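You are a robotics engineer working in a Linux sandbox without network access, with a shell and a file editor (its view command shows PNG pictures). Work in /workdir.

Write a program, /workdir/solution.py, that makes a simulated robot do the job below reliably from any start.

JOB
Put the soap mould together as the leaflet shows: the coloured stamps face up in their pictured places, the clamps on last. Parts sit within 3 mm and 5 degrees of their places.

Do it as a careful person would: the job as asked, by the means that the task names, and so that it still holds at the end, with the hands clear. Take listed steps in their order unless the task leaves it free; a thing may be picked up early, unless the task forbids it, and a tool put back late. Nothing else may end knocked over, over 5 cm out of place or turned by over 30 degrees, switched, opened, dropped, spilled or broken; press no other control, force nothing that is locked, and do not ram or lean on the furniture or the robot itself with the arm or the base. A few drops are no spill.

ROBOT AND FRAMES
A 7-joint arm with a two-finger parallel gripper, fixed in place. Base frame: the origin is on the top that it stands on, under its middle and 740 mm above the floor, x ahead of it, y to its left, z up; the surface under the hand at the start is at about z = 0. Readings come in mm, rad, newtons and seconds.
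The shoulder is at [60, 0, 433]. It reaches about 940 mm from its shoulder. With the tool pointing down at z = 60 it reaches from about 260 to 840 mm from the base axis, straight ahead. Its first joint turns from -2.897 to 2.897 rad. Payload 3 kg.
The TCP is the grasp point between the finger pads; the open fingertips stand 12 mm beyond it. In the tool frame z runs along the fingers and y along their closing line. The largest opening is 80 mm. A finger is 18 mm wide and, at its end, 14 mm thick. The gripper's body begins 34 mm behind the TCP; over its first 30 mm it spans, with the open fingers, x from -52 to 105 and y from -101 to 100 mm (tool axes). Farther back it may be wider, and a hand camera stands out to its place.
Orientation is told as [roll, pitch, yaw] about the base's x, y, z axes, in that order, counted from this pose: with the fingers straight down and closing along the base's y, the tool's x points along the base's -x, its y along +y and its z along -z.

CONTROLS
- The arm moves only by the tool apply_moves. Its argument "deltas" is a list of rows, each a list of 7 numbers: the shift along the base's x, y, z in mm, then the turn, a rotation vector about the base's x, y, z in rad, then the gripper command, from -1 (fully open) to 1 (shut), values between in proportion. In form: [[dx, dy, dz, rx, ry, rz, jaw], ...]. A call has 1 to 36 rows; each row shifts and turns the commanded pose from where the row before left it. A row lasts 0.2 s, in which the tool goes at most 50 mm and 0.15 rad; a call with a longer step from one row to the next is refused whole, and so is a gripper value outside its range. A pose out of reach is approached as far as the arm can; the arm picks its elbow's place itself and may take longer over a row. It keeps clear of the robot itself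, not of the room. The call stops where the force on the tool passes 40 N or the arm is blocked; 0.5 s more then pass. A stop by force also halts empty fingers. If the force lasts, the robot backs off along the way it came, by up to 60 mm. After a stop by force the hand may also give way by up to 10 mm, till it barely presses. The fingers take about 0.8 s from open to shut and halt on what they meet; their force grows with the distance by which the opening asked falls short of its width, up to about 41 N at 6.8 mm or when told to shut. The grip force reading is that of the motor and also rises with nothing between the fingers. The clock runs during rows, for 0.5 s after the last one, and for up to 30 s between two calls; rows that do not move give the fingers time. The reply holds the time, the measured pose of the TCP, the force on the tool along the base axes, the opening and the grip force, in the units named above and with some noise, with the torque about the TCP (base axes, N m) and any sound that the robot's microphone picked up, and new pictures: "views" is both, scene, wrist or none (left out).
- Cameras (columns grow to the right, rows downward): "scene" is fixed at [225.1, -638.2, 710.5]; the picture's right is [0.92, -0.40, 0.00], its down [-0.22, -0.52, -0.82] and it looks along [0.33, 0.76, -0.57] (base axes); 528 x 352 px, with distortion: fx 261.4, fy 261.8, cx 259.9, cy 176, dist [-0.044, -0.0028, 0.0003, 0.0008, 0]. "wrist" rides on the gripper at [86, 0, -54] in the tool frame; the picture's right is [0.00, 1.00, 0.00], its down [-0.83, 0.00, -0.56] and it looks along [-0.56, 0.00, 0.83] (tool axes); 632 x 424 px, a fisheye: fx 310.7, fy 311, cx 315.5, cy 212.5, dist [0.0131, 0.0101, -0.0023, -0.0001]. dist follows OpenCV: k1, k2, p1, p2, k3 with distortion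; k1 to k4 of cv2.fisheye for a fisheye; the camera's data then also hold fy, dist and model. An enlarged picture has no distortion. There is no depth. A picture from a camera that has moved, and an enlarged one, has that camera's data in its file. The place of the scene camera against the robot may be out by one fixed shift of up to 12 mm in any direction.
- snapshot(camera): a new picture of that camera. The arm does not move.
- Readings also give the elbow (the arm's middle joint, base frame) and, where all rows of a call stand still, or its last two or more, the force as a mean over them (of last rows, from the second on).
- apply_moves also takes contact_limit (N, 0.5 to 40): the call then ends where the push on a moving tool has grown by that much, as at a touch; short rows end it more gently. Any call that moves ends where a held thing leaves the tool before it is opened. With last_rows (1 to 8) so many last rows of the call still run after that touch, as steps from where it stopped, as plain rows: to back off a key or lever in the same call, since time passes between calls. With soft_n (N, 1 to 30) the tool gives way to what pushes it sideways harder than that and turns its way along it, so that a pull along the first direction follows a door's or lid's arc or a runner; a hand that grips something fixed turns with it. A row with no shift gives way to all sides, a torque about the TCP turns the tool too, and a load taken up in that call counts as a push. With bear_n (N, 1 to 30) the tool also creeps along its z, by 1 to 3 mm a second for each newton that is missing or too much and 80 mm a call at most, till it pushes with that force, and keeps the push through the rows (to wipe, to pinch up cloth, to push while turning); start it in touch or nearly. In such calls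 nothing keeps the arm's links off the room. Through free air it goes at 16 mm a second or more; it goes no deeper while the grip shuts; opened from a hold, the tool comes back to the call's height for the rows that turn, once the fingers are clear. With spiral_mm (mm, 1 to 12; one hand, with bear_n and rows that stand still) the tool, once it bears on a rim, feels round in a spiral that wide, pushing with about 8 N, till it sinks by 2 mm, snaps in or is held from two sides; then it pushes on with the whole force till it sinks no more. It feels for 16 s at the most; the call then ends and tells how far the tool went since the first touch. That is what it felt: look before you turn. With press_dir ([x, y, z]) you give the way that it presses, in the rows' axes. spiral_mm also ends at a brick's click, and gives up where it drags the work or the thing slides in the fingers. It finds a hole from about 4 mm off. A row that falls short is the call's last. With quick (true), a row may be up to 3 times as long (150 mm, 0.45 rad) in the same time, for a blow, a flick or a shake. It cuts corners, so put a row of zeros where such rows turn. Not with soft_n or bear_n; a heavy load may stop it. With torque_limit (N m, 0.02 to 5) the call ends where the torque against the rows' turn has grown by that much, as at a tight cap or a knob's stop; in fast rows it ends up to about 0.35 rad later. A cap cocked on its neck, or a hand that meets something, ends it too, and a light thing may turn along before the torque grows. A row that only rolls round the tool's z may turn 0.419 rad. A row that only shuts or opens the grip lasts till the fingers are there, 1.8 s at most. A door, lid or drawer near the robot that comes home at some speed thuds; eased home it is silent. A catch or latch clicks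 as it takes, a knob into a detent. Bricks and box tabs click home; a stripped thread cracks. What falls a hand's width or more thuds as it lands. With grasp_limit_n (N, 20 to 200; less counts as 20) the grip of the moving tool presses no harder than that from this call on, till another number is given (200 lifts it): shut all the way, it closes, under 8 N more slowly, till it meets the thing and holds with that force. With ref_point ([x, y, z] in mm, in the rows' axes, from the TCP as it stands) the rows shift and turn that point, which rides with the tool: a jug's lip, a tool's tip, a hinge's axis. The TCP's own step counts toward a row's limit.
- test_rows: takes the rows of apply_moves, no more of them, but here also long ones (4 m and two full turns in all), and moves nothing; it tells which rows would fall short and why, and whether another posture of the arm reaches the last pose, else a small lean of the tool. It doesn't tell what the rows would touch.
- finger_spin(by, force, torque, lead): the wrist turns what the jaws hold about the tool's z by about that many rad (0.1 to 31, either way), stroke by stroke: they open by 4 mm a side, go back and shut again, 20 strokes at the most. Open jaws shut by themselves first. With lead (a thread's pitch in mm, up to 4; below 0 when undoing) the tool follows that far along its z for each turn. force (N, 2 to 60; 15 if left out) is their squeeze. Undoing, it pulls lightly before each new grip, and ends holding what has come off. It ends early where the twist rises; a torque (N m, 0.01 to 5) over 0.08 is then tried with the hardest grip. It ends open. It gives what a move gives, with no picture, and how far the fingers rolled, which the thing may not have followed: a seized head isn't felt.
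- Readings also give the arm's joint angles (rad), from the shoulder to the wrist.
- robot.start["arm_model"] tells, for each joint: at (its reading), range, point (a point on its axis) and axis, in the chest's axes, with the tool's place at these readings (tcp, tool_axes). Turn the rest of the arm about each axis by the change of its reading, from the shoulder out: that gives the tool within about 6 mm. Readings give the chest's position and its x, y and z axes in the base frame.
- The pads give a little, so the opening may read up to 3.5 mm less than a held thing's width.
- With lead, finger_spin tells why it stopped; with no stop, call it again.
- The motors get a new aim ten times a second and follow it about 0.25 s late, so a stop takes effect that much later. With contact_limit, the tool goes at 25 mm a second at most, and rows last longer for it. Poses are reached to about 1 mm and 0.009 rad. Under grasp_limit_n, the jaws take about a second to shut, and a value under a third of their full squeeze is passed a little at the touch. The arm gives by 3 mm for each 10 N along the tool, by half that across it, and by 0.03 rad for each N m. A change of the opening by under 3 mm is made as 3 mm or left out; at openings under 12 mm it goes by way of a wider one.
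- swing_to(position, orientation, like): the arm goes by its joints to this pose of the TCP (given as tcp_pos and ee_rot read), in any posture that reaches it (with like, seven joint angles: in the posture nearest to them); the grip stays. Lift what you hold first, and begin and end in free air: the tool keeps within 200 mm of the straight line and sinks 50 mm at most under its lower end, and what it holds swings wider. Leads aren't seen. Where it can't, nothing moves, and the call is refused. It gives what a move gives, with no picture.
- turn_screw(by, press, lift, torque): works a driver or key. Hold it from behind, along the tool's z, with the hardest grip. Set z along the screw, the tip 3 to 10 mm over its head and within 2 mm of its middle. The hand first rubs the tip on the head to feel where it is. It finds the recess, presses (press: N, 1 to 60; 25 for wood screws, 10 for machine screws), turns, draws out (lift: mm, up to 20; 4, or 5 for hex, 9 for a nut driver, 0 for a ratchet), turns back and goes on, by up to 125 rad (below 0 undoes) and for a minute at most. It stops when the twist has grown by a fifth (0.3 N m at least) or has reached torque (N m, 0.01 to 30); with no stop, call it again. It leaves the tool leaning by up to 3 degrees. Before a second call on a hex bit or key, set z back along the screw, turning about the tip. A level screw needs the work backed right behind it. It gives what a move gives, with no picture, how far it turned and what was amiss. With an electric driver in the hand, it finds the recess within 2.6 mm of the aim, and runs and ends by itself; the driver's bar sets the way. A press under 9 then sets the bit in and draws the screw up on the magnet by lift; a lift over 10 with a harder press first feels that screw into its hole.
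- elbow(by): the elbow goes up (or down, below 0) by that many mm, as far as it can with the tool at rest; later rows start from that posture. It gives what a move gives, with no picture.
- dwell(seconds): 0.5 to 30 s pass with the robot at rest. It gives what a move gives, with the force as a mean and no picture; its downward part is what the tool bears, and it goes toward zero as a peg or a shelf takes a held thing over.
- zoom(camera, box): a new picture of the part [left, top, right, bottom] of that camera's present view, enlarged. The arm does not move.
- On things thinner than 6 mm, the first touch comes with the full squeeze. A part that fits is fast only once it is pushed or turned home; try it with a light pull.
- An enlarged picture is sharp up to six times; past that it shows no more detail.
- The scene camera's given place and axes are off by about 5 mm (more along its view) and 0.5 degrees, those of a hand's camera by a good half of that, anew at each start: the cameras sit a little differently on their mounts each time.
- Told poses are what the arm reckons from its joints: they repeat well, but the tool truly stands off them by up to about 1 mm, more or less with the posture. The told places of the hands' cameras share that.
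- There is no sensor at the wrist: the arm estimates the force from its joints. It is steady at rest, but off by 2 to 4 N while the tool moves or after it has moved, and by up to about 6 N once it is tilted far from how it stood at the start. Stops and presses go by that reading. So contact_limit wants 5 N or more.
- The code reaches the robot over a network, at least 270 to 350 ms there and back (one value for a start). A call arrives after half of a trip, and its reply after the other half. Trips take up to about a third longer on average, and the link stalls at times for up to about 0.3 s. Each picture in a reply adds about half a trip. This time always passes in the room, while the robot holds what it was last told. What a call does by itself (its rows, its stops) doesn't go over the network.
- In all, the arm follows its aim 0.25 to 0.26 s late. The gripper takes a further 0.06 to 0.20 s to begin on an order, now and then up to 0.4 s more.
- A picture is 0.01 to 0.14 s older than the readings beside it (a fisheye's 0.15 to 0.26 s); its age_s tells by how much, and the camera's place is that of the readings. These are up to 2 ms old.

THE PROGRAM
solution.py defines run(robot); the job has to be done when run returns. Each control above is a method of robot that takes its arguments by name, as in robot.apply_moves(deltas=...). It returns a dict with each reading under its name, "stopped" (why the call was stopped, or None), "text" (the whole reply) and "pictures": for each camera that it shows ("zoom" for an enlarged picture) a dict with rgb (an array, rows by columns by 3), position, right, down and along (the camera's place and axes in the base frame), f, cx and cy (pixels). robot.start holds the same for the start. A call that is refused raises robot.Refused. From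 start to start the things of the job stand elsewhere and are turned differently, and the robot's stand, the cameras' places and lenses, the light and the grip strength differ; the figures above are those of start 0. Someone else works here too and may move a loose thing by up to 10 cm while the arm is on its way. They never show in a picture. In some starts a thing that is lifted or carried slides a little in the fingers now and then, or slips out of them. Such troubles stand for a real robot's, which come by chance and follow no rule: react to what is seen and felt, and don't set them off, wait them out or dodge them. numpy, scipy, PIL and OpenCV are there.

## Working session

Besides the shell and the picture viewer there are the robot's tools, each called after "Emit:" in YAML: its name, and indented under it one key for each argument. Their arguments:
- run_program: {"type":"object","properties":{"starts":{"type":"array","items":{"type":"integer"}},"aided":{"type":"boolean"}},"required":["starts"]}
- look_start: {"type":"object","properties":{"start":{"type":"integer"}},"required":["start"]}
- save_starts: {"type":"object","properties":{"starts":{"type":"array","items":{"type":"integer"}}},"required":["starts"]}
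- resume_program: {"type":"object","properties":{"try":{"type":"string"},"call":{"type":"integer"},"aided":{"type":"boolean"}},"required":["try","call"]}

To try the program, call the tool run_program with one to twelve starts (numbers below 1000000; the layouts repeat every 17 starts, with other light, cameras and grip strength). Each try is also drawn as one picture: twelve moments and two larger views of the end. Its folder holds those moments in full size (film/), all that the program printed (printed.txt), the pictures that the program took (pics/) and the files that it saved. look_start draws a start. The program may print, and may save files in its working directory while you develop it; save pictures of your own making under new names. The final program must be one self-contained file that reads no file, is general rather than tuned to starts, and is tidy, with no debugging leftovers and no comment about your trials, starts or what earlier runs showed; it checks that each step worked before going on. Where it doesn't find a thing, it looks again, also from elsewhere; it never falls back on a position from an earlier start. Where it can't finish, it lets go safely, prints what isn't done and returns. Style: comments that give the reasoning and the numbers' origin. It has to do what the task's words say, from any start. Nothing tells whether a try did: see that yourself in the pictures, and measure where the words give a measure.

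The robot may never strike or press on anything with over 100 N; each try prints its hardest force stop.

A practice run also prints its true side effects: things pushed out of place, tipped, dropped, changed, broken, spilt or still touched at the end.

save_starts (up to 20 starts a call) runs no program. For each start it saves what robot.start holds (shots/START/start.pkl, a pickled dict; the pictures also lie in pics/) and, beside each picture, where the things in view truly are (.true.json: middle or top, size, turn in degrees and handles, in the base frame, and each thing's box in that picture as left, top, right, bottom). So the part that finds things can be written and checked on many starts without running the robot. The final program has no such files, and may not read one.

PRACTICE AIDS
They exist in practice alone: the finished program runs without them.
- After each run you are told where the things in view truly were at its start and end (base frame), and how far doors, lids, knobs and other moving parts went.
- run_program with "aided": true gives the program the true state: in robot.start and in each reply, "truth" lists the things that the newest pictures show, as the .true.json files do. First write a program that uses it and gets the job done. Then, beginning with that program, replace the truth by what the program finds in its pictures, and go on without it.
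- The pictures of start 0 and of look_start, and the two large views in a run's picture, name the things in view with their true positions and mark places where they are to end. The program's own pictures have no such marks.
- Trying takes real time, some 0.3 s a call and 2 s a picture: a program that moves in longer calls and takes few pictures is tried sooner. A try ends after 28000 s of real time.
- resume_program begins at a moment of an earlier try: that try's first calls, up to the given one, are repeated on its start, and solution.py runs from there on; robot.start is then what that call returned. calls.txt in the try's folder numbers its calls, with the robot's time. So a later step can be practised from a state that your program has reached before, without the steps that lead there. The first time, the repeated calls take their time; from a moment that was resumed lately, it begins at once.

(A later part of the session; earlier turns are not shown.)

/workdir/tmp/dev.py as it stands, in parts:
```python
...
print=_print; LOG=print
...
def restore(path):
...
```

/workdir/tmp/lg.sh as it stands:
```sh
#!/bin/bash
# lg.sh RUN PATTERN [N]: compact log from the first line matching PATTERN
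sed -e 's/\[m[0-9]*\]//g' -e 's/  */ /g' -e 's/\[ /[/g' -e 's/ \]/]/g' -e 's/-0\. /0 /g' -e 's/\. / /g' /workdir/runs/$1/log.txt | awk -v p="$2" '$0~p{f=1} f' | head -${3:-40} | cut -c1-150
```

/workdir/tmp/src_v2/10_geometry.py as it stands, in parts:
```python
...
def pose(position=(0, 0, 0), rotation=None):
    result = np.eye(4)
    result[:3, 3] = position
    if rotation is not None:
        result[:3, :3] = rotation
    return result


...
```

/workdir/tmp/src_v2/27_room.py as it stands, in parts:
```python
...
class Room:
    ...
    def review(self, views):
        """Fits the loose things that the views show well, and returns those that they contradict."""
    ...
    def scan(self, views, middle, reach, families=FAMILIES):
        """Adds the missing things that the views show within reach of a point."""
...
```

```bash
cd /workdir && cat tmp/sd.py tmp/t7.py; cat src/25_search.py
```

```text
# sd.py run d1 d2 ... : show the dumps with the model's edges (as stored), k=scale
exec(open('/workdir/tmp/dev.py').read())
ims=[]; k=float(os.environ.get('K',1.25))
for d in sys.argv[2:]:
    a,vs=restore(f'runs/{sys.argv[1]}/d{d}'); v=vs[int(os.environ.get('V',0))]
    im=cv2.resize(v.rgb,None,fx=k,fy=k,interpolation=cv2.INTER_CUBIC)
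    if not os.environ.get('RAW'):
      for t in a.room.things:
        p=EdgeProbe(t,v,boxes_of(a.room.without(t)),1)
        if p.count:
            for q in p.pixels: cv2.circle(im,tuple(int(round(((x+.5)*k-.5)*8)) for x in q),8,(0,255,0) if t is a.held else (0,0,255),-1,cv2.LINE_AA,3)
    cv2.putText(im,f'{d} {a.tag}',(3,14),0,.5,(255,255,0),1); ims.append(im)
savemont(ims,min(len(ims),int(os.environ.get('C',2))))
# t7.py RUN d : redo review+scan of an 'examine' dump
exec(open('/workdir/tmp/dev.py').read())
VERBOSE=int(os.environ.get('VB',1))
a,vs=restore(f'runs/{sys.argv[1]}/d{sys.argv[2]}'); R=a.room
for t in R.things: t.score=1 if t.carrier or t.kind=='base' else .5
old=list(R.things); print('lacks',[c or k[0] for k,c in FAMILIES if R.lacks(k,c)])
R.review(vs); print('dropped',[(t.name,t.pose[:3,3].round()) for t in old if t not in R.things])
mid=np.array([float(x) for x in sys.argv[3:5]]+[0]); R.scan(vs,mid,260)
ims=[]
for v in vs:
    im=v.rgb.copy()
    for t in R.things:
        p=EdgeProbe(t,v,boxes_of(R.without(t)),1)
        if p.count:
            for q in p.pixels: cv2.circle(im,tuple(int(round(x*8)) for x in q),7,(0,0,255) if t in old else (0,255,0),-1,cv2.LINE_AA,3)
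    ims.append(im)
savemont(ims,2)
# ---------------------------------------------------------------- searching by colour

class Sketch:
    """A view resampled on a grid of directions, beside what the known things should look like in it.

    Where a material explains the picture better than the known things do, something
    unknown of that material stands in the line of sight.
    """
    FOCUS, SHAPE = 150, (232, 340)           # stereographic, at about half the picture's resolution
    MIDDLE = np.array([169.5, 115.5], np.float32)

    def __init__(self, view):
        self.view, self.frame = view, view.frame
        self.eye = self.frame[:3, 3]
        flat = (np.argwhere(np.ones(self.SHAPE))[:, ::-1] - self.MIDDLE) / self.FOCUS
        square = (flat ** 2).sum(1, keepdims=True)
        self.rays = np.c_[4 * flat, 4 - square] / (4 + square) @ self.frame[:3, :3].T
        pixels = view.project(self.eye + 100 * self.rays)
        self.like = likenesses(sample(view.log, pixels), view.camera.table)
        # What is outside the picture, or behind the hand, is hidden at no distance.
        self.sight = np.where(view.holds(pixels) & np.isinf(view.screen.cast(self.eye, self.rays)),
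                              (STAND + FOOT).cast(self.eye, self.rays), 0)
        self.depth = self.agreed = self.owner = None

    def draw(self, outline, things):
        """Begins anew from the table.  NaN stands for a background of unknown colour."""
        to_table = -self.eye[2] / np.minimum(self.rays[:, 2], -1e-6)
        on_table = (inside(outline, self.eye + to_table[:, None] * self.rays) > 15) & (to_table < self.sight)
        self.depth = np.minimum(to_table, self.sight)
        self.agreed = np.where(on_table, self.like['table'], np.nan)
        self.owner = np.zeros(len(self.rays), np.int64)
        for thing in things:
            self.add(thing)

    def add(self, thing):
        # The leaflet is drawn large, since its place is known only roughly, and it is of many colours.
        leaflet, near = thing.kind == 'leaflet', np.arange(len(self.rays))
        if not leaflet:
            near = near[thing.hull.cast(self.eye, self.rays) < self.depth]
        depth = thing.boxes.grown(14 * leaflet).cast(self.eye, self.rays[near])
        depth, near = depth[depth < self.depth[near]], near[depth < self.depth[near]]
        self.depth[near], self.owner[near] = depth, id(thing)
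        self.agreed[near] = np.nan if leaflet else in_shade(self.like, thing.material)[near]

    def gain(self, material):
        """From -1 to 1: how much better the material explains each direction than the known things do.

        There is one column for upright faces, which are often in the shade, and one for tops.
        """
        like, agreed = np.c_[in_shade(self.like, material), in_shade(self.like, material, True)], self.agreed[:, None]
        gain = np.where(np.isnan(agreed), np.minimum(like - .5, 0), like - agreed)
        return cv2.GaussianBlur(np.float32(gain).reshape(*self.SHAPE, 2), (0, 0), .8).reshape(-1, 2)

    def find(self, local):
        """For points in the camera's axes: their directions' indices, their distances, and whether they can be seen."""
        distance = np.sqrt(np.einsum('...k,...k', local, local))
        scale = 2 * self.FOCUS / (local[..., 2] + distance + 1e-3)
        column, row = (np.clip(local[..., k] * scale + self.MIDDLE[k] + .5, 0, self.SHAPE[1 - k] - 1).astype(np.int32)
                       for k in (0, 1))
        index = row * self.SHAPE[1] + column
        return index, distance, distance < self.depth[index] + 4


def inside(outline, points):
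    """How far points lie within a convex outline whose corners run anticlockwise."""
    inward = unit(np.roll(outline, -1, 0) - outline)[:, ::-1] * [-1, 1]
    return (np.asarray(points)[..., :2] @ inward.T - (outline * inward).sum(1)).min(-1)


class Lattice:
    """Points over a part of the table, at the heights where things may be."""
    PITCH = 6

    def __init__(self, sketches, low, high, heights=(4, 10, 20, 32, 44, 58, 74)):
        axes = [np.arange(a, b, self.PITCH) for a, b in zip(low, high)]
        self.points = np.float32(np.stack(np.meshgrid(*axes, heights, indexing='ij'), -1))
        self.sketches = sketches
        self.lookups = [sketch.find(np.float32(apply(inverse(sketch.frame), self.points)))[:2] for sketch in sketches]

    def mean(self, maps, doubt):
        """The maps' mean over the sketches that see each point; nearer ones count more, and few are doubted."""
        total = weights = 0
        for sketch, (index, distance), values in zip(self.sketches, self.lookups, maps):
            weight = (distance < sketch.depth[index] + 4) * np.minimum(450 / distance, 1) ** 2
            total, weights = total + weight * values[index], weights + weight
        return np.float32(total / (weights + doubt))


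def silhouette_gain(shape, rotations, positions, sketches, gains):
    """For many poses of a shape: the gain summed over its visible faces, and their area (mm2)."""
    middles, axes, areas = shape.patches
    total = seen = 0
    is_top = np.intp(abs(rotations[:, 2, axes]) > .7)
    for sketch, gain in zip(sketches, gains):
        to_camera = sketch.frame[:3, :3]
        turned, shifts = np.float32(to_camera.T @ rotations), np.float32((positions - sketch.eye) @ to_camera)
        eye = -(shifts[:, None] @ turned)[:, 0]
        # Of two opposite faces, the one towards the eye is taken.
        points = np.where(axes[:, None] == np.arange(3), np.sign(eye)[:, None] * middles, middles)
        index, distance, visible = sketch.find(points @ turned.transpose(0, 2, 1) + shifts[:, None])
        area = visible * areas * np.maximum(abs(eye) - shape.size / 2, 0)[:, axes] / distance
        total, seen = total + (area * gain[index, is_top]).sum(1), seen + area.sum(1)
    return total, seen


def match(gain, area):
    """A matched filter: it grows with the area explained, and falls with every part of the silhouette that is not."""
    return gain / np.sqrt(area + 500)


def hunt(kind, seeds, sketches, gains, random):
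    """The poses of a thing, over the seed points, whose silhouettes match best: one for each way of lying.

    Thousands of random poses are scored, and the best of them are improved by ever smaller random steps.
    A part may lie with any axis up, on the table or higher, or aslant; the other things stand as they do.
    Returns (pose, whether it is aloft, whether it is aslant) for each.
    """
    shape = SHAPES[kind]
    if kind in TRAVEL_IN_SEAT:
        manners = [(way, aloft, False) for way in WAYS_UP for aloft in (False, True)] + [(way, True, True) for way in WAYS_UP]
        if shape.size[0] > 100:                  # a plank stays on its end only where it is set so, a divider not even then
            manners = manners[:int(shape.size[1] > 10)] + manners[2:6] + manners[7:]
    else:
        manners = [(LEAFLET_LEAN[:3, :3] if kind == 'leaflet' else np.eye(3), False, False)]
    tries, kept, children = 600, 6, 14
    rotations, aloft, aslant = (np.repeat(column, tries, 0) for column in zip(*manners))

    def vary(rotations, spin, tilt):
        tilts = random.normal(size=(len(spin), 3)) * tilt
        return Rotation.from_rotvec(np.outer(spin, [0, 0, 1])).as_matrix() @ rotations @ Rotation.from_rotvec(tilts).as_matrix()

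    def score(rotations, positions, aloft):
        floor = abs(rotations[:, 2]) @ shape.size / 2
        positions[:, 2] = np.where(aloft, np.maximum(positions[:, 2], floor), floor)
        return match(*silhouette_gain(shape, rotations, positions, sketches, gains))

    rotations = vary(rotations, random.uniform(0, 2 * math.pi, len(aloft)), aslant[:, None] * .3)
    positions = (seeds[random.integers(len(seeds), size=len(aloft))]
                 - (rotations @ (random.uniform(-.4, .4, (len(aloft), 3)) * shape.size)[..., None])[..., 0])
    scores = score(rotations, positions, aloft)
    best = (np.argsort(-scores.reshape(-1, tries))[:, :kept] + tries * np.arange(len(manners))[:, None]).ravel()
    rotations, positions, scores, aslant, aloft = (array[best] for array in (rotations, positions, scores, aslant, aloft))
    parents = np.repeat(np.arange(len(best)), children)
    levers = np.hypot(np.roll(shape.size, 1), np.roll(shape.size, 2)) / 3         # mm that the faces move per rad
    for step in np.geomspace(10, 1, 18):
        # Each trial changes only some of the pose, and a long thing shifts more along itself.
        chosen = random.random((len(parents), 7)) < .45
        shift = random.normal(size=(len(parents), 3)) * chosen[:, :3] * step * np.clip(shape.size / 80, .6, 2)
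        moved = positions[parents] + (rotations[parents] @ shift[..., None])[..., 0]
        turned = vary(rotations[parents], random.normal(size=len(parents)) * chosen[:, 3] * step / levers.max(),
                      aslant[parents, None] * chosen[:, 4:] * step / np.maximum(levers, 30))
        trial = score(turned, moved, aloft[parents])
        winner = trial.reshape(-1, children).argmax(1) + children * np.arange(len(best))
        better = trial[winner] > scores
        for array, new in ((rotations, turned), (positions, moved), (scores, trial)):
            array[better] = new[winner[better]]
    return [(pose(positions[k], rotations[k]), aloft[k], aslant[k])
            for k in scores.reshape(-1, kept).argmax(1) + kept * np.arange(len(manners))]
```

```bash
cd /workdir && python3 tmp/sd.py 023_start111 78 80 >/dev/null; ls -la tmp/a.png
```

```text
-rw-r--r-- 1 agent agent 949613 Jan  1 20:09 tmp/a.png
```

View /workdir/tmp/a.png

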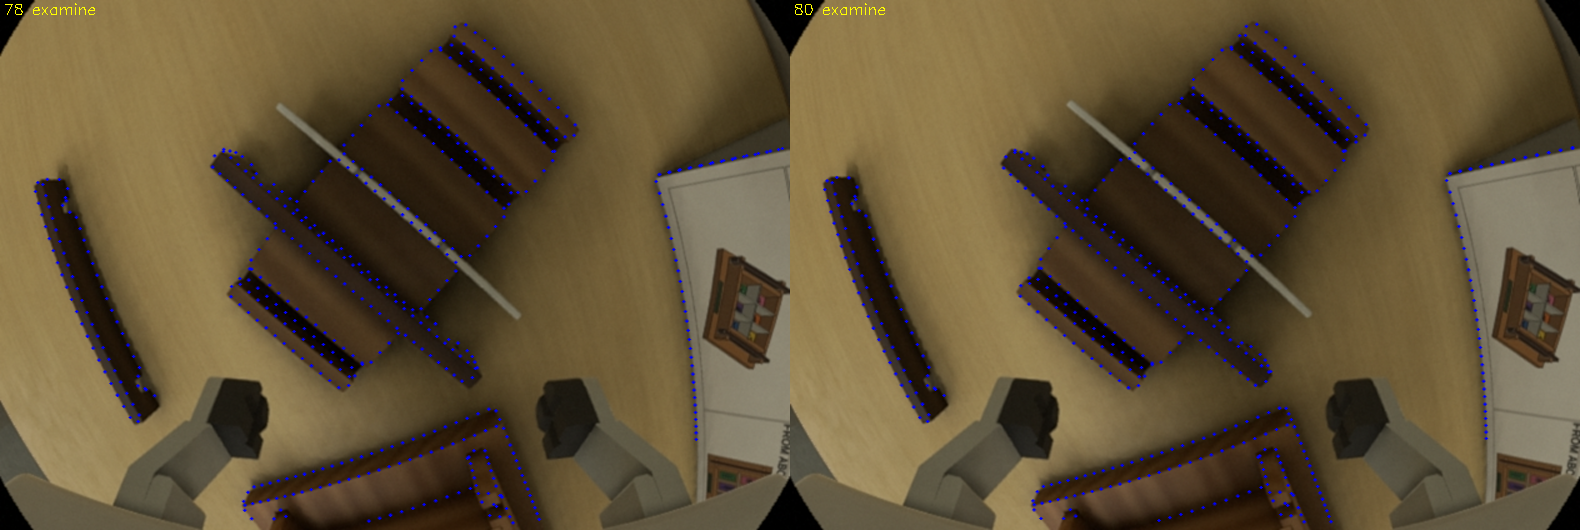

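```bash
cd /workdir && VB=2 python3 tmp/t7.py 023_start111 78 734 254 2>&1 | tail -5; tail -20 log.txt | cut -c1-170; cat src/20_vision.py
```

```text
     long divider 0.94 38 38 0.84 e 0.74 [733.1  254.18  33.86] [0.   0.01 1.  ]
     short divider 1.0 37 35 0.83 e 0.38 [729.12 246.81  23.23] [0. 0. 1.]
     short divider 0.94 36 36 0.82 e 0.75 [731.35 248.89  34.89] [ 0.01 -0.01  1.  ]
     short divider 0.8899999999999999 34 35 0.80 e 0.81 [735.03 258.43  35.34] [-0.01  0.01  1.  ]
  ? long divider [719. 218.  30.] 92 41 ('long divider', array([733., 255.,  30.]), 0.66)
# ---------------------------------------------------------------- pictures

class Camera:
    """How a camera truly sits against its told place, in its own axes."""

    def __init__(self):
        self.offset = np.eye(4)
        self.table = None                        # the table's colour as this camera sees it


class View:
    """One picture, with the means to project into it."""

    def __init__(self, picture, camera, screen=None):
        self.camera, self.lens, self.rgb = camera, picture, picture['rgb']
        self.screen = screen or Boxes()          # parts of the robot that stand in the picture
        left, _, right = np.linalg.svd(np.array([picture[k] for k in ('right', 'down', 'along')], float).T)
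        self.told = pose(picture['position'], left @ right)
        self.error = np.eye(4)                   # what the arm's reckoning is off by, for this picture
        # Logarithms make an edge in shade as strong as one in the light.
        self.log = np.log(cv2.GaussianBlur(self.rgb.astype(np.float32), (0, 0), 0.7) + 20)

    @property
    def frame(self):
        return self.told @ self.error @ self.camera.offset

    @property
    def eye(self):
        return self.frame[:3, 3]

    def project(self, points):
        """Pixel positions; points outside the lens's field get positions outside the picture."""
        local = apply(inverse(self.frame), points)
        x, y, z = local[..., 0], local[..., 1], local[..., 2]
        model, k = self.lens.get('model'), self.lens.get('dist')
        side = np.hypot(x, y) + 1e-9
        if model == 'fisheye':
            angle = np.arctan2(side, z)
            square = np.minimum(angle, 1.3) ** 2
            scale = angle * (1 + square * (k[0] + square * (k[1] + square * (k[2] + square * k[3])))) / side
            scale = np.where(angle < 1.1, scale, 10 / side)     # the picture's corners are black
            x, y = x * scale, y * scale
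        else:
            z = np.maximum(z, side / 3)
            x, y = x / z, y / z
            if model == 'radial':
                square = np.minimum(x * x + y * y, 2.5)
                scale = 1 + square * (k[0] + square * (k[1] + square * k[4]))
                x, y = (x * scale + 2 * k[2] * x * y + k[3] * (square + 2 * x * x),
                        y * scale + 2 * k[3] * x * y + k[2] * (square + 2 * y * y))
        # A plain picture's cx and cy count from its corner, an enlarged one's from its first pixel's middle.
        return np.stack([self.lens['f'] * x + self.lens['cx'],
                         self.lens.get('fy', self.lens['f']) * y + self.lens['cy']], -1) - (.5 if model else 0)

    def holds(self, pixels, margin=2):
        height, width = self.rgb.shape[:2]
        return ((pixels > margin) & (pixels < np.array([width, height]) - 1 - margin)).all(-1)

    def shows(self, points, blockers):
        seen = self.holds(self.project(points))
        seen[seen] = ~(blockers + self.screen).hide(self.eye, points[seen])
        return seen


def sample(image, pixels):
    """Bilinear values of an image at an array of pixel positions."""
    flat = pixels.reshape(-1, 2).astype(np.float32)
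    count = len(flat)
    rows = np.zeros((count // 1024 + 1, 1024, 2), np.float32)      # remap takes no very long rows
    rows.reshape(-1, 2)[:count] = flat
    values = cv2.remap(image, rows, None, cv2.INTER_LINEAR, borderMode=cv2.BORDER_REPLICATE)
    return values.reshape((-1,) + image.shape[2:])[:count].reshape(pixels.shape[:-1] + image.shape[2:])


# ---------------------------------------------------------------- colours
# A colour is (log red - log green, log green - log blue, log green).  Counted from the table's
# colour it hardly depends on the light or the camera.  For each material: middle and spread.
MATERIALS = {
    'table': ((0, 0, -.1), (.02, .035, .35)),
    'wood': ((.15, .02, -.4), (.03, .045, .3)),
    'rest': ((.08, -.03, -.7), (.025, .04, .25)),
    'dark': ((.07, -.1, -.9), (.03, .05, .25)),
    'white': ((-.1, -.26, -.05), (.04, .07, .35)),
    'pink': ((.3, -.46, -.25), (.1, .08, .35)),
    'orange': ((.35, .23, -.3), (.06, .11, .35)),
    'yellow': ((0, .48, .1), (.04, .16, .35)),
    'green': ((-.48, -.02, 0), (.12, .08, .35)),
    'purple': ((.07, -.74, -.5), (.06, .12, .35)),
    'blue': ((-.45, -.64, -.3), (.12, .1, .35)),
}
# Shade makes the three browns look like each other: (material, what it may look like, how likely on an
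# upright face and on a top).  A rest's top is full of dark slots.
SHADED = (('wood', 'rest', .7, .2), ('wood', 'dark', .45, .1), ('rest', 'dark', .7, .7), ('dark', 'rest', .6, .3))


def colours_of(log):
    return np.stack([log[..., 0] - log[..., 1], log[..., 1] - log[..., 2], log[..., 1]], -1)


def table_colour(views):
    """The commonest warm colour in the pictures; floor, walls and paper are greyer than that."""
    colours = np.concatenate([colours_of(view.log[::4, ::4]).reshape(-1, 3) for view in views])
    colours = colours[colours[:, 1] > .23]
    counts, reds, greens = np.histogram2d(colours[:, 0], colours[:, 1], 60, [(-.15, .45), (.2, .8)])
    i, j = np.unravel_index(cv2.GaussianBlur(counts, (0, 0), 1.5).argmax(), counts.shape)
    near = np.hypot(colours[:, 0] - reds[i] - .005, colours[:, 1] - greens[j] - .005) < .04
    return np.median(colours[near], 0)


def likenesses(log, table):
    """For each material, how well (0 to 1) it explains the pixels against the material that does so best."""
    colours = colours_of(log) - table
    misfit = {name: (((colours - np.float32(middle)) / np.float32(spread)) ** 2).sum(-1)
              for name, (middle, spread) in MATERIALS.items()}
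    least = np.minimum(np.min(list(misfit.values()), 0), 12)     # beyond 3.5 sigma it is none of them
    return {name: np.exp(.5 * (least - value)) for name, value in misfit.items()}


def in_shade(like, material, top=False):
    """The likeness to a material, allowing for shade."""
    return np.max([like[material]] + [chances[top] * like[other] for name, other, *chances in SHADED if name == material], 0)


# ---------------------------------------------------------------- fitting models to edges

EDGE_STEP = 0.5        # px between the samples of a profile across an edge
EDGE_FLOOR = 0.011     # log contrast per px that grain and wood figure reach by themselves


class EdgeProbe:
    """Contrast profiles across the edges that one view should show of one thing."""

    def __init__(self, thing, view, blockers, reach, spacing=9):
        self.thing, self.view = thing, view
        self.count = 0
        points, along, edge = self._choose_points(blockers, spacing)
        if not len(points):
            return
        self.count, self.points, self.edge = len(points), points, edge
        world = apply(thing.pose, points)
        self.pixels = view.project(world)
        slopes = np.stack([view.project(world + .1 * axis) - self.pixels for axis in np.eye(3)], -1) / .1
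        tangent = unit((slopes @ (along @ thing.pose[:3, :3].T)[..., None])[..., 0])
        self.normal = tangent[:, ::-1] * [1, -1]
        self.slope = (self.normal[:, None] @ slopes)[:, 0]           # px across the edge per mm
        self.scale = np.linalg.norm(self.slope, axis=1)
        # From close by a rounded edge is many pixels wide, so it is sampled more coarsely.
        self.step = EDGE_STEP * np.clip(self.scale / 3, 1, 4)[:, None]
        span = math.ceil(np.clip(np.median((reach * self.scale + 1.5) / self.step[:, 0]), 6, 120))
        self.offsets = np.arange(-span, span + 1) * self.step
        across = np.arange(-span - 3, span + 4) * self.step
        grid = (self.pixels[:, None, None] + across[:, :, None, None] * self.normal[:, None, None]
                + np.linspace(-.4, .4, 5)[:, None] * spacing * tangent[:, None, None])
        profile = sample(view.log, grid).mean(2)
        profile = (profile[:, :-2] + 2 * profile[:, 1:-1] + profile[:, 2:]) / 4
        change = (profile[:, 4:] - profile[:, :-4]) / (4 * EDGE_STEP)
        # Wood on wood often differs in hue alone, so hue counts double.
        grey = change.mean(2, keepdims=True)
        self.contrast = np.sqrt(grey[..., 0] ** 2 + 4 * ((change - grey) ** 2).mean(2))
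        # A stamp's own edges have its colour on one side; those of its pocket, close by, have not.
        self.own = np.ones(self.contrast.shape)
        if thing.colour:
            like = likenesses(profile, view.camera.table)[thing.colour]
            self.own = .15 + .85 * np.maximum(like[:, 4:], like[:, :-4])
        # The points of one edge share their errors, so a long edge counts as a few only.
        self.share = 1 / np.sqrt(np.maximum(1, np.bincount(edge)[edge] / 3))

    def _choose_points(self, blockers, spacing):
        shape, frame, view = self.thing.shape, self.thing.pose, self.view
        eye = apply(inverse(frame), view.eye)
        start, end = shape.edge_ends[:, 0], shape.edge_ends[:, 1]
        length = np.linalg.norm(end - start, axis=1)
        direction = (end - start) / length[:, None]
        nearest = start + direction * np.clip(((eye - start) * direction).sum(1), 0, length)[:, None]
        step = np.maximum(np.linalg.norm(nearest - eye, axis=1), 40) * spacing / view.lens['f']
        counts = np.maximum(1, ((length - 2 * shape.rounding) / step).astype(int))
        edge = np.repeat(np.arange(len(counts)), counts)
        part = (np.arange(len(edge)) - (np.cumsum(counts) - counts)[edge] + .5) / counts[edge]
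        points = start[edge] + (end - start)[edge] * part[:, None]
        along, faces, sense = direction[edge], shape.edge_faces[edge], shape.edge_sense[edge]
        to_eye = unit(eye - points)
        facing = (faces @ to_eye[..., None])[..., 0]
        sideways = np.linalg.norm(np.cross(to_eye, along), axis=1)
        pixel_length = length[edge] * sideways * view.lens['f'] / np.linalg.norm(eye - points, axis=1)
        keep = (np.where(sense > 0, facing.max(1) > .05, facing.min(1) > .15)
                & (sideways > .25) & (pixel_length > .8 * spacing))
        # A rounded edge shows where the sight line grazes it, or else along its crown.
        crown = unit(faces.sum(1))
        graze = unit(np.cross(to_eye, along))
        graze *= np.sign((graze * crown).sum(1))[:, None]
        outward = np.where((facing.min(1) < .05)[:, None], graze, crown)
        clear = points + .4 * crown
        points = points + shape.rounding * (sense > 0)[:, None] * (outward - faces.sum(1))
        keep[keep] = view.holds(view.project(apply(frame, points[keep])), 5)
        keep[keep] = view.shows(apply(frame, clear[keep]), blockers + self.thing.boxes)
        return points[keep], along[keep], edge[keep]

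    def jacobian(self, frame, world):
        """Pixels across each edge per twist of a frame that carries the points."""
        slope = self.slope @ frame[:3, :3]
        return np.c_[slope, np.cross(apply(inverse(frame), world), slope)]

    def peaks(self, count=4):
        """Offsets and strengths (0 to 1) of the clearest steps in each profile."""
        before, middle, after = self.contrast[:, :-2], self.contrast[:, 1:-1], self.contrast[:, 2:]
        height = ((middle >= before) & (middle > after) & (middle > EDGE_FLOOR)) * middle * self.own[:, 1:-1]
        best = np.argsort(-height, axis=1)[:, :count]
        fraction = (before - after) / (2 * np.minimum(before - 2 * middle + after, -1e-9))
        offset = np.take_along_axis(self.offsets[:, 1:-1] + self.step * fraction.clip(-1, 1), best, 1)
        height = np.take_along_axis(height, best, 1)
        # Sharpening rings a strong edge with weak ones; they count for little.
        return offset, height / (height + 2 * EDGE_FLOOR) * np.sqrt(height / (height[:, :1] + 1e-9))


class Unknown:
    """A pose that a fit may change, and how far (one sigma for each twist axis) it may be off."""

    def __init__(self, owner, field, sigma):
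        self.owner, self.field, self.sigma = owner, field, np.maximum(sigma, 1e-6)
        self.prior = self.value

    @property
    def value(self):
        return getattr(self.owner, self.field)

    def move(self, twist):
        setattr(self.owner, self.field, nudged(self.value, twist))


def fit(things, views, unknowns, others=(), reaches=(4, 1.5, .8)):
    """Moves the unknowns till the things' edges lie on those in the views.

    reaches: how far (mm) to search for the edges, round by round.  Returns the last probes.
    """
    index = {id(unknown.owner): 6 * n for n, unknown in enumerate(unknowns)}
    stiffness = np.concatenate([unknown.sigma for unknown in unknowns]) ** -2.0
    probes = []
    for reach in reaches:
        probes = []
        for thing in things:
            blockers = boxes_of(t for t in (*things, *others) if t is not thing)
            probes += [EdgeProbe(thing, view, blockers, reach) for view in views]
        probes = [probe for probe in probes if probe.count]
        if not probes:
            break
        rows = []
        for probe in probes:
            world, view = apply(probe.thing.pose, probe.points), probe.view
            block = np.zeros((probe.count, len(stiffness)))
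            moving = [(thing, thing.pose, 1) for thing in (probe.thing, probe.thing.carrier) if thing]
            for owner, frame, sign in moving + [(view.camera, view.frame, -1), (view, view.told @ view.error, -1)]:
                if id(owner) in index:
                    block[:, index[id(owner)]:index[id(owner)] + 6] = sign * probe.jacobian(frame, world)
            rows.append(block)
        jacobian = np.concatenate(rows)
        offset, strength = (np.concatenate(part) for part in zip(*(probe.peaks() for probe in probes)))
        scale = np.concatenate([probe.scale for probe in probes])
        share = np.concatenate([probe.share for probe in probes])
        noise = np.hypot(.35, .12 * scale)             # px: the picture's and the model's own error
        drift = np.concatenate([twist_between(unknown.prior, unknown.value) for unknown in unknowns])
        twist = np.zeros(len(stiffness))
        # The gate narrows step by step, so that each point settles on the step that agrees with the rest.
        for gate in np.geomspace(reach / 2, reach / 12, 10):
            width = np.hypot(gate * scale, noise)[:, None]
            miss = offset - (jacobian @ twist)[:, None]
            belief = strength * np.exp(-.5 * (miss / width) ** 2)
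            best = belief.argmax(1)[:, None]
            weight = np.take_along_axis(belief, best, 1)[:, 0] * share / noise ** 2
            target = np.take_along_axis(offset, best, 1)[:, 0]
            twist = np.linalg.solve(jacobian.T @ (weight[:, None] * jacobian) + np.diag(stiffness),
                                    jacobian.T @ (weight * target) - stiffness * drift)
        for n, unknown in enumerate(unknowns):
            unknown.move(twist[6 * n:6 * n + 6])
        miss = offset - (jacobian @ twist)[:, None]
        agreed = (strength * (abs(miss) < 2.5 * noise[:, None])).max(1)
        best = (strength * np.exp(-.5 * (miss / (2 * noise[:, None])) ** 2)).argmax(1)[:, None]
        bounds = np.cumsum([probe.count for probe in probes])[:-1]
        for probe, part, left in zip(probes, np.split(agreed, bounds),
                                     np.split(np.take_along_axis(miss, best, 1)[:, 0], bounds)):
            probe.agreed, probe.miss = part, left
    return probes


def agreement(thing, probes):
    """The share (0 to 1) of the thing's visible edges that a fit has found."""
    probes = [probe for probe in probes if probe.thing is thing]
    if sum(probe.count for probe in probes) < 8:
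        return 0.0
    # Each direction of edges has a say of its own: else the long ones would outvote a plank's ends.
    direction = np.concatenate([abs(np.diff(thing.shape.edge_ends[probe.edge], axis=1)[:, 0]).argmax(1) for probe in probes])
    share = np.concatenate([probe.share for probe in probes])
    return np.average(np.concatenate([probe.agreed for probe in probes]),
                      weights=share / np.sqrt(np.bincount(direction, share)[direction] + 3))


def refine(thing, views, others, reaches):
    """Fits one thing and returns the agreement.  Unless it is free, it only slides and turns on what it stands on."""
    level, shift = (abs(thing.pose[2, :3]) < .7) * (not thing.free), reaches[0] / 2
    spin = min(shift / thing.shape.size.max() * 2, .06)
    sigma = np.r_[np.where(level | thing.free, shift, .5), np.where(level, .003, spin)]
    return agreement(thing, fit([thing], views, [Unknown(thing, 'local', sigma)], others, reaches))


# ---------------------------------------------------------------- motifs

MOTIF_CONTRAST = .07   # half of what the faintest motif shows against its face


def paleness(stamp, view, points):
    """The raised motif is paler than the stamp's face, in light and shade alike."""
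    on_top = np.c_[points, np.full(len(points), np.sign(stamp.pose[2, 2]) * stamp.shape.size[2] / 2)]
    values = sample(view.log, view.project(apply(stamp.pose, on_top)))
    return values.min(1) - values.max(1)


def turn_to_motif(stamp, view):
    """Turns the model of a flat-lying stamp so that its motif is where the picture shows it."""
    field = np.array(list(itertools.product(np.arange(-20, 21), np.arange(-12, 13))))
    plain = np.percentile(paleness(stamp, view, field), [40, 94])
    face_up = plain[1] - plain[0] > MOTIF_CONTRAST
    if face_up != (stamp.pose[2, 2] > 0):
        stamp.pose = stamp.pose @ pose(rotation=turn(0, math.pi))
    if face_up and stamp.colour in MOTIF_MARKS:
        marks = np.array([(x + dx, s * y) for x, y in MOTIF_MARKS[stamp.colour] for s in (-1, 1) for dx in (-1, 0, 1)])
        if paleness(stamp, view, marks).mean() < paleness(stamp, view, -marks).mean():
            stamp.pose = stamp.pose @ pose(rotation=turn(2, math.pi))

tail: cannot open 'log.txt' for reading: No such file or directory
```

```bash
cd /workdir && cat tmp/dev.py | head -60; cat > tmp/t8.py <<'EOF'
# t8.py RUN d x y seeds: redo review+scan with several seeds
exec(open('/workdir/tmp/dev.py').read())
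VERBOSE=int(os.environ.get('VB',0))
for seed in range(int(sys.argv[5])):
    a,vs=restore(f'runs/{sys.argv[1]}/d{sys.argv[2]}'); R=a.room; R.random=np.random.default_rng(seed)
    for t in R.things: t.score=1 if t.carrier or t.kind=='base' else .5
    old=list(R.things)
    for t in R.review(vs): R.things.remove(t)
    R.scan(vs,np.array([float(x) for x in sys.argv[3:5]]+[0]),430)
    print(seed,'dropped',[(t.name,t.pose[:3,3].round()) for t in old if t not in R.things],'new',[(t.name,t.pose[:3,3].round(),round(float(t.score),2)) for t in R.things if t not in old])
EOF
python3 tmp/t8.py 023_start111 78 734 254 3; python3 tmp/t8.py 023_start111 80 734 254 3; VB=2 python3 tmp/t8.py 023_start111 80 734 254 1
```

```text
import glob,json,sys,time,pickle,os
exec(compile(''.join(open(f).read() for f in sorted(glob.glob('/workdir/src/*.py'))),'/workdir/tmp/all.py','exec'))
open('/workdir/tmp/all.py','w').write(''.join(open(f).read() for f in sorted(glob.glob('/workdir/src/*.py'))))
print=_print; LOG=print
np.set_printoptions(precision=2,suppress=True,linewidth=170)
def loadpic(path):
    path=path.replace('.png','')
    d=json.load(open(path+'.json')); d={k:(np.array(v) if isinstance(v,list) else v) for k,v in d.items()}
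    d['rgb']=cv2.imread(path+'.png')[...,::-1].copy(); return d
def draw(view,probes,k=1):
    im=cv2.resize(view.rgb,None,fx=k,fy=k,interpolation=cv2.INTER_CUBIC)
    for p in probes:
        if p.view is view:
            for q,a in zip(view.project(apply(p.thing.pose,p.points)),p.agreed):
                cv2.circle(im,tuple(int(round(((x+.5)*k-.5)*8)) for x in q),8,(0,255,0) if a>.25 else (255,0,0),-1,cv2.LINE_AA,3)
    return im
def savemont(ims,cols,path='/workdir/tmp/a.png'):
    H=max(a.shape[0] for a in ims); W=max(a.shape[1] for a in ims)
    ims=[cv2.copyMakeBorder(a,0,H-a.shape[0],0,W-a.shape[1],0) for a in ims]
    while len(ims)%cols: ims.append(ims[0]*0)
    cv2.imwrite(path,np.vstack([np.hstack(ims[i:i+cols]) for i in range(0,len(ims),cols)])[...,::-1])
def show(T): return f'{T[:3,3]} rpy {np.degrees(Rotation.from_matrix(T[:3,:3]).as_euler("xyz"))}'
CT=pose([86,0,-54],np.array([[0,1,0],[-.8272,0,-.5619],[-.5619,0,.8272]]).T)
def mkview(f,cam,w=80):
    v=View(loadpic(f),cam); v.screen=(finger_boxes(w).grown(2)+HAND_BODY).at(v.told@inverse(CT)); return v
def dims(things,views,U,others=(),reach=1.8,pix=False):
    "joint linear solve for plane offsets (symmetric in x)"
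    probes=[]
    for t in things:
        bl=boxes_of(o for o in (*things,*others) if o is not t)
        probes+=[p for p in (EdgeProbe(t,v,bl,reach) for v in views) if p.count]
    idx={id(u.owner):6*n for n,u in enumerate(U)}; N=6*len(U); keys={}; ent=[]; r0=0; rows=[]
    for p in probes:
        w=apply(p.thing.pose,p.points); b=np.zeros((p.count,N)); v=p.view
        for o,f,s in((p.thing,p.thing.pose,1),(v.camera,v.frame,-1),(v,v.told@v.error,-1)):
            if id(o) in idx: b[:,idx[id(o)]:idx[id(o)]+6]=s*p.jacobian(f,w)
        rows.append(b); sl=p.slope@p.thing.pose[:3,:3]; E=p.thing.shape.edge_ends[p.edge]
        for i in range(p.count):
            for k in range(3):
                if E[i,0,k]==E[i,1,k]:
                    c=E[i,0,k]; sg=np.sign(c) if k==0 else 1
                    ent.append((r0+i,keys.setdefault((p.thing.kind,'xyz'[k],round(c*sg,2)),len(keys)),sl[i,k]*sg))
            if pix and v.lens.get('model'):
                for k in range(2): ent.append((r0+i,keys.setdefault(('pix','uv'[k],0),len(keys)),p.normal[i,k]))
        r0+=p.count
    J=np.zeros((r0,N+len(keys))); J[:,:N]=np.concatenate(rows)
    for r,c,v in ent: J[r,N+c]+=v
    off,st=(np.concatenate(x) for x in zip(*(p.peaks() for p in probes)))
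    sc=np.concatenate([p.scale for p in probes]); sh=np.concatenate([p.share for p in probes]); nz=np.hypot(.35,.12*sc)
    K=np.r_[np.concatenate([u.sigma for u in U])**-2.,np.ones(len(keys))*2]; x=np.zeros(J.shape[1])
    dr=np.r_[np.concatenate([twist_between(u.prior,u.value) for u in U]),np.zeros(len(keys))]
    for g in np.geomspace(reach/1.5,.15,15):
        bel=st*np.exp(-.5*((off-(J@x)[:,None])/np.hypot(g*sc,nz)[:,None])**2); b=bel.argmax(1)[:,None]
        w=np.take_along_axis(bel,b,1)[:,0]*sh/nz**2; tg=np.take_along_axis(off,b,1)[:,0]
        x=np.linalg.solve(J.T@(w[:,None]*J)+np.diag(K),J.T@(w*tg)-K*dr)
    last=None
    for k in sorted(keys):
        if k[:2]!=last: print('\n',*k[:2],end=': '); last=k[:2]
        print(f'{k[2]}>{k[2]+x[N+keys[k]]:.2f}',end=' ')
    print()
0 dropped [] new []
1 dropped [] new []
2 dropped [] new []
0 dropped [] new []
1 dropped [] new []
2 dropped [] new []
     long divider 1.0 54 54 0.96 e 0.00 [228.35 284.17   2.  ] [ 0.  1. -0.]
     short divider 0.8899999999999999 53 57 0.84 e 0.17 [275.4  278.09  26.22] [-0.22  0.86  0.45]
     short divider 0.8899999999999999 53 58 0.87 e 0.12 [275.65 278.72  21.54] [-0.14  0.74  0.66]
     long divider 0.8899999999999999 53 58 0.89 e 0.08 [265.7  276.12  19.28] [ 0.03  0.6  -0.8 ]
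     short divider 1.0 52 51 0.92 e 0.06 [266.81 275.71  23.08] [-0.  0.  1.]
     long divider 1.0 52 52 0.87 e 0.08 [267.16 283.21  22.97] [-0. -0.  1.]
     short divider 1.0 52 51 0.95 e 0.02 [233.39 281.62   2.08] [-0.  1.  0.]
     long divider 0.8899999999999999 50 56 0.86 e 0.11 [291.93 273.98  31.83] [ 0.04 -0.64  0.76]
     long divider 0.94 50 54 0.93 e 0.06 [253.82 283.22  22.19] [-0.05  1.   -0.01]
     long divider 0.94 49 52 0.85 e 0.07 [265.42 284.7   22.07] [ 0. -0.  1.]
     short divider 0.94 48 52 0.90 e 0.09 [260.75 274.75   9.63] [-0.06  1.    0.02]
  ? long divider [349. 261.  45.] 818 54 None
     long divider 1.0 54 53 0.94 e 0.09 [236.57 278.53   1.81] [-0.  1. -0.]
     long divider 0.8899999999999999 54 58 0.88 e 0.15 [248.93 280.99  13.67] [ 0.18  0.95 -0.25]
     short divider 1.0 52 51 0.92 e 0.07 [266.53 277.27  23.1 ] [ 0. -0.  1.]
     long divider 0.8899999999999999 52 57 0.84 e 0.06 [273.17 281.43  22.15] [ 0.09 -0.67  0.74]
     long divider 1.0 52 52 0.86 e 0.02 [262.55 284.38  23.  ] [-0. -0.  1.]
     short divider 0.8899999999999999 52 56 0.85 e 0.15 [288.68 274.86  27.72] [-0.15  0.74  0.66]
     short divider 0.8899999999999999 52 57 0.86 e 0.13 [285.08 276.31  26.54] [ 0.12 -0.68  0.72]
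     short divider 1.0 52 51 0.95 e 0.03 [233.89 283.19   2.08] [-0.  1.  0.]
     long divider 0.94 49 51 0.87 e 0.08 [267.74 283.51  22.6 ] [0.02 0.   1.  ]
     short divider 0.94 48 53 0.92 e 0.06 [250.12 276.65   4.94] [-0.07  1.   -0.01]
  ? long divider [328. 269.  39.] 560 54 None
  ? long divider [391. 529.  24.] 344 27 None
     long divider 1.0 54 53 0.94 e 0.08 [237.48 281.45   1.79] [ 0.  1. -0.]
     long divider 1.0 52 52 0.88 e 0.08 [267.73 281.97  23.  ] [-0.  0.  1.]
     short divider 1.0 52 51 0.92 e 0.05 [280.35 274.89  23.06] [-0.  0.  1.]
     short divider 1.0 52 51 0.96 e 0.03 [231.83 280.27   2.09] [ 0.  1. -0.]
     long divider 0.8899999999999999 52 55 0.82 e 0.07 [286.01 281.03  24.5 ] [ 0.2   0.93 -0.31]
     long divider 0.94 50 56 0.88 e 0.15 [269.25 280.89  21.05] [ 0.14  0.99 -0.02]
     short divider 0.8899999999999999 49 53 0.82 e 0.11 [311.3  274.85  37.31] [-0.14  0.87  0.48]
     short divider 0.8899999999999999 48 52 0.86 e 0.12 [319.86 270.74  41.16] [ 0.   -0.51  0.86]
     long divider 0.8899999999999999 47 49 0.81 e 0.05 [329.79 250.88  35.85] [-0.01  0.53  0.85]
     short divider 0.94 47 46 0.91 e 0.07 [293.71 278.16  44.72] [ 0.01  1.   -0.01]
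     short divider 0.94 47 49 0.89 e 0.07 [307.7  274.15  37.9 ] [-0.01  0.01  1.  ]
     long divider 0.94 44 45 0.79 e 0.06 [332.47 275.91  54.01] [-0.02 -0.    1.  ]
  ? long divider [396. 250.  61.] 261 54 None
  ? long divider [430. 495.  48.] 192 26 None
  ? long divider [548. 398.  40.] 44 12 None
  ? long divider [370. 544.  12.] 209 26 None
0 dropped [] new []
```

```bash
cd /workdir && tmp/lg.sh 023_start108 '^orange' 75 | grep -v 'true-est' | cut -c1-140; grep -n STOP runs/023_start108/log.txt | cut -c1-200
```

```text
orange stamp t=121
[d8] inspect 0.80 [203.2 147.3 6.3] up [0 0 1.] [0.8 -0.6 1.1 -0.1 0.1 0.]
 plan 4.9 seat [2.1 0 13.9] lean 20 bite 6
[d9] near 0.84 [-0.7 -0.3 -0.6 0 0.1 -0.1]
 width 35.1
[d10] held 0.75 [-0.3 -0.5 0.6 0 0 0.2]
 base 0.73 [0.6 0.7 -0.2 0.1 0.1 0.1]
[d11] held 0.79 [0 0.5 0.2 0.1 0.1 0.]
 hover 0.72 [-0.6 -0.2 0.3 -0.1 0 -0.1]
[d12] held 0.64 [0.4 0.1 0.1 0 0.1 -0.1]
 held again 0.76 [3.1 0.1 -9.7 0 -20.2 0.]
 peck (0, 0) short -0.9 above -0.6 beside 6.4 [2.7 -0.4 -10.7 -0.1 -20.2 0.3] None [-3.8 -1.3 5.5]
[d13] held 0.63 [-1.1 -0.3 -0.3 0.1 0.4 -0.1]
 held again 0.72 [0.1 -0.3 9.7 0.1 20.4 -0.2]
 hover 0.57 [-0.2 -3.2 -0.8 -0.4 -0.1 0.2]
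 STOP stopped in row 4: the force on the tool changed by as much as was asked; the commanded pos [276 350.4 40.9]
[d14] held 0.66 [0.1 -0.1 0.9 0.1 1.9 0.]
 held again 0.78 [2.7 -0.1 -8.7 0.1 -18 0.]
 peck (0, 0) short 1.9 above 1.2 beside 3.9 [0.8 0.4 -7.7 0.1 -17.8 0.3] stop [0.4 -1.5 -0.2]
[d15] held 0.57 [-0.9 0 0.1 0 0.2 -0.]
 held again 0.68 [0.3 0 9.4 0 18.7 -0.1]
 hover 0.67 [0.1 -0.9 0.1 -0.1 0 -0.1]
 STOP stopped in row 4: the force on the tool changed by as much as was asked; the commanded pos [276.7 350.3 38.6]
[d16] held 0.67 [0.7 0.3 0.3 -0.1 -0.1 0.1]
 held again 0.85 [2.9 0.3 -9.5 0 -19.9 0.1]
 peck (0.9, 0) short -0.9 above -0.8 beside 5.5 [2 0.4 -10.5 0 -19.7 0.1] stop [-0.6 -0.9 -1.]
[d17] held 0.63 [-1.1 -0.1 0.2 0 0.2 -0.]
 held again 0.71 [0.2 0 10.1 -0.1 19.7 -0.]
 hover 0.58 [-0.3 -3.1 -0.6 -0.3 -0.1 0.1]
 STOP stopped in row 4: the force on the tool changed by as much as was asked; the commanded pos [275.4 350.5 41.5]
[d18] held 0.63 [0.2 -0.2 0.5 0.1 1.4 -0.1]
 held again 0.73 [3.4 -0.3 -9.7 0 -20 0.]
 peck (-0.9, 0) short 2.8 above 2.3 beside 4.6 [1 0.5 -7.5 0 -19.8 0.2] stop [0.6 -0.3 1.6]
[d19] held 0.57 [-0.8 0.2 0.2 0 0.1 0.]
 held again 0.70 [0.3 0.2 10.1 0 20 0.]
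 hover 0.71 [-0.2 -0.6 0.1 -0.1 0 -0.1]
 STOP stopped in row 4: the force on the tool passed its limit at 44 N (the readings are from af [276.5 350.2 38.7]
[d20] held 0.67 [0.7 0.1 0.5 -0.1 -0.1 -0.]
 held again 0.85 [3.2 0.2 -9.1 0 -19.7 0.1]
 peck (0, 0.7) short -0.7 above -0.4 beside 5.6 [2.1 0.3 -10.1 -0.1 -19.6 -0.1] stop [0.8 -1.8 -1.6]
[d21] held 0.57 [-1.1 -0.4 0 0.1 0.2 -0.1]
 held again 0.71 [-0.1 -0.3 9.8 0 19.6 -0.2]
 hover 0.70 [0.1 -0.5 0 -0.1 0 -0.3]
 STOP stopped in row 4: the force on the tool changed by as much as was asked; the commanded pos [277.1 349.5 38.3]
[d22] held 0.63 [0.7 0.2 0.4 -0.1 0 0.]
 held again 0.79 [3.8 0.3 -9.4 0 -20.6 0.1]
 peck (0, -0.7) short -1.3 above -0.4 beside 6.8 [3.1 -0.3 -10.5 0.1 -20.4 0.] stop [-0.4 -1 -0.5]
[d23] held 0.57 [-1.2 -0.1 -0.1 0.1 0.2 -0.]
 held again 0.71 [-0.2 -0.2 10.2 0 20.7 0.]
 hover 0.70 [0.1 -0.5 -0.1 0 0 -0.1]
 STOP stopped in row 3: the force on the tool changed by as much as was asked; the commanded pos [280.3 349.6 42.3]
[d24] held 0.71 [0.4 0 -0.2 0 -0.8 0.1]
 held again 0.71 [0.4 0 -0.2 0 -0.8 0.1]
 peck (1.8, 0) short 3.1 above 3.1 beside 3.1 [3 -0.3 2.8 0 -0.7 0.] stop [-1.3 -1.7 -1.]
[d25] held 0.77 [0.4 0.1 0.3 0 0.1 0.1]
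 held again 0.77 [0.4 0.1 0.3 0 0.1 0.1]
 hover 0.69 [0 0.3 0.1 -0.1 0 -0.]
 STOP stopped in row 4: the force on the tool passed its limit at 59 N (the readings are from af [276.5 349.9 38.6]
15:  STOP stopped in row 4: the force on the tool changed by as much as was asked; the commanded pos [275.7 406.5  37.3]
41:  STOP stopped in row 4: the force on the tool changed by as much as was asked; the commanded pos [276.  350.4  40.9]
50:  STOP stopped in row 4: the force on the tool changed by as much as was asked; the commanded pos [276.7 350.3  38.6]
59:  STOP stopped in row 4: the force on the tool changed by as much as was asked; the commanded pos [275.4 350.5  41.5]
68:  STOP stopped in row 4: the force on the tool passed its limit at 44 N (the readings are from af [276.5 350.2  38.7]
77:  STOP stopped in row 4: the force on the tool changed by as much as was asked; the commanded pos [277.1 349.5  38.3]
86:  STOP stopped in row 3: the force on the tool changed by as much as was asked; the commanded pos [280.3 349.6  42.3]
95:  STOP stopped in row 4: the force on the tool passed its limit at 59 N (the readings are from af [276.5 349.9  38.6]
104:  STOP stopped in row 17: the force on the tool changed by as much as was asked; the commanded po [-19.7 456.2  18.4]
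118:  STOP stopped in row 4: the force on the tool changed by as much as was asked; the commanded pos [276.9 350.   36.8]
132:  STOP stopped in row 19: the force on the tool changed by as much as was asked; the commanded po [ 489.2 -181.    15.5]
144:  STOP stopped in row 4: the force on the tool changed by as much as was asked; the commanded pos [277.3 294.   36.5]
158:  STOP stopped in row 19: the force on the tool changed by as much as was asked; the commanded po [ 480.  -196.7   14.6]
187:  STOP stopped in row 4: the force on the tool changed by as much as was asked; the commanded pos [203.  350.3  39.9]
201:  STOP stopped in row 17: the force on the tool changed by as much as was asked; the commanded po [ 492.7 -170.5   19.9]
213:  STOP stopped in row 4: the force on the tool changed by as much as was asked; the commanded pos [201.  294.3  38.6]
232:  STOP stopped in row 7: the force on the tool changed by as much as was asked; the commanded pos [317.7 348.9  64. ]
250:  STOP stopped in row 5: the force on the tool changed by as much as was asked; the commanded pos [157.9 350.7  64.9]
258:  STOP stopped in row 6: the force on the tool passed its limit at 40 N (the readings are from af [157.8 350.9  65.4]
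266:  STOP stopped in row 6: the force on the tool changed by as much as was asked; the commanded pos [157.9 351.7  61.8]
282:  STOP stopped in row 17: the force on the tool changed by as much as was asked; the commanded po [ 516.8 -167.1   54.3]
294:  STOP stopped in row 22: the force on the tool changed by as much as was asked; the commanded po [239.1 438.6  63.3]
312:  STOP stopped in row 22: the force on the tool changed by as much as was asked; the commanded po [238.5 262.9  63.4]
343:  STOP stopped in row 22: the force on the tool changed by as much as was asked; the commanded po [238.2 349.5  64.3]
363:  STOP stopped in row 22: the force on the tool changed by as much as was asked; the commanded po [219.9 378.6  64.1]
381:  STOP stopped in row 22: the force on the tool changed by as much as was asked; the commanded po [257.6 322.7  63.1]
399:  STOP stopped in row 10: the force on the tool changed by as much as was asked; the commanded po [259.3 459.9  83.6]
413:  STOP stopped in row 23: the force on the tool changed by as much as was asked; the commanded po [-29.1 511.5  18.8]
425:  STOP stopped in row 12: the force on the tool changed by as much as was asked; the commanded po [259.7 241.7  83.7]
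```

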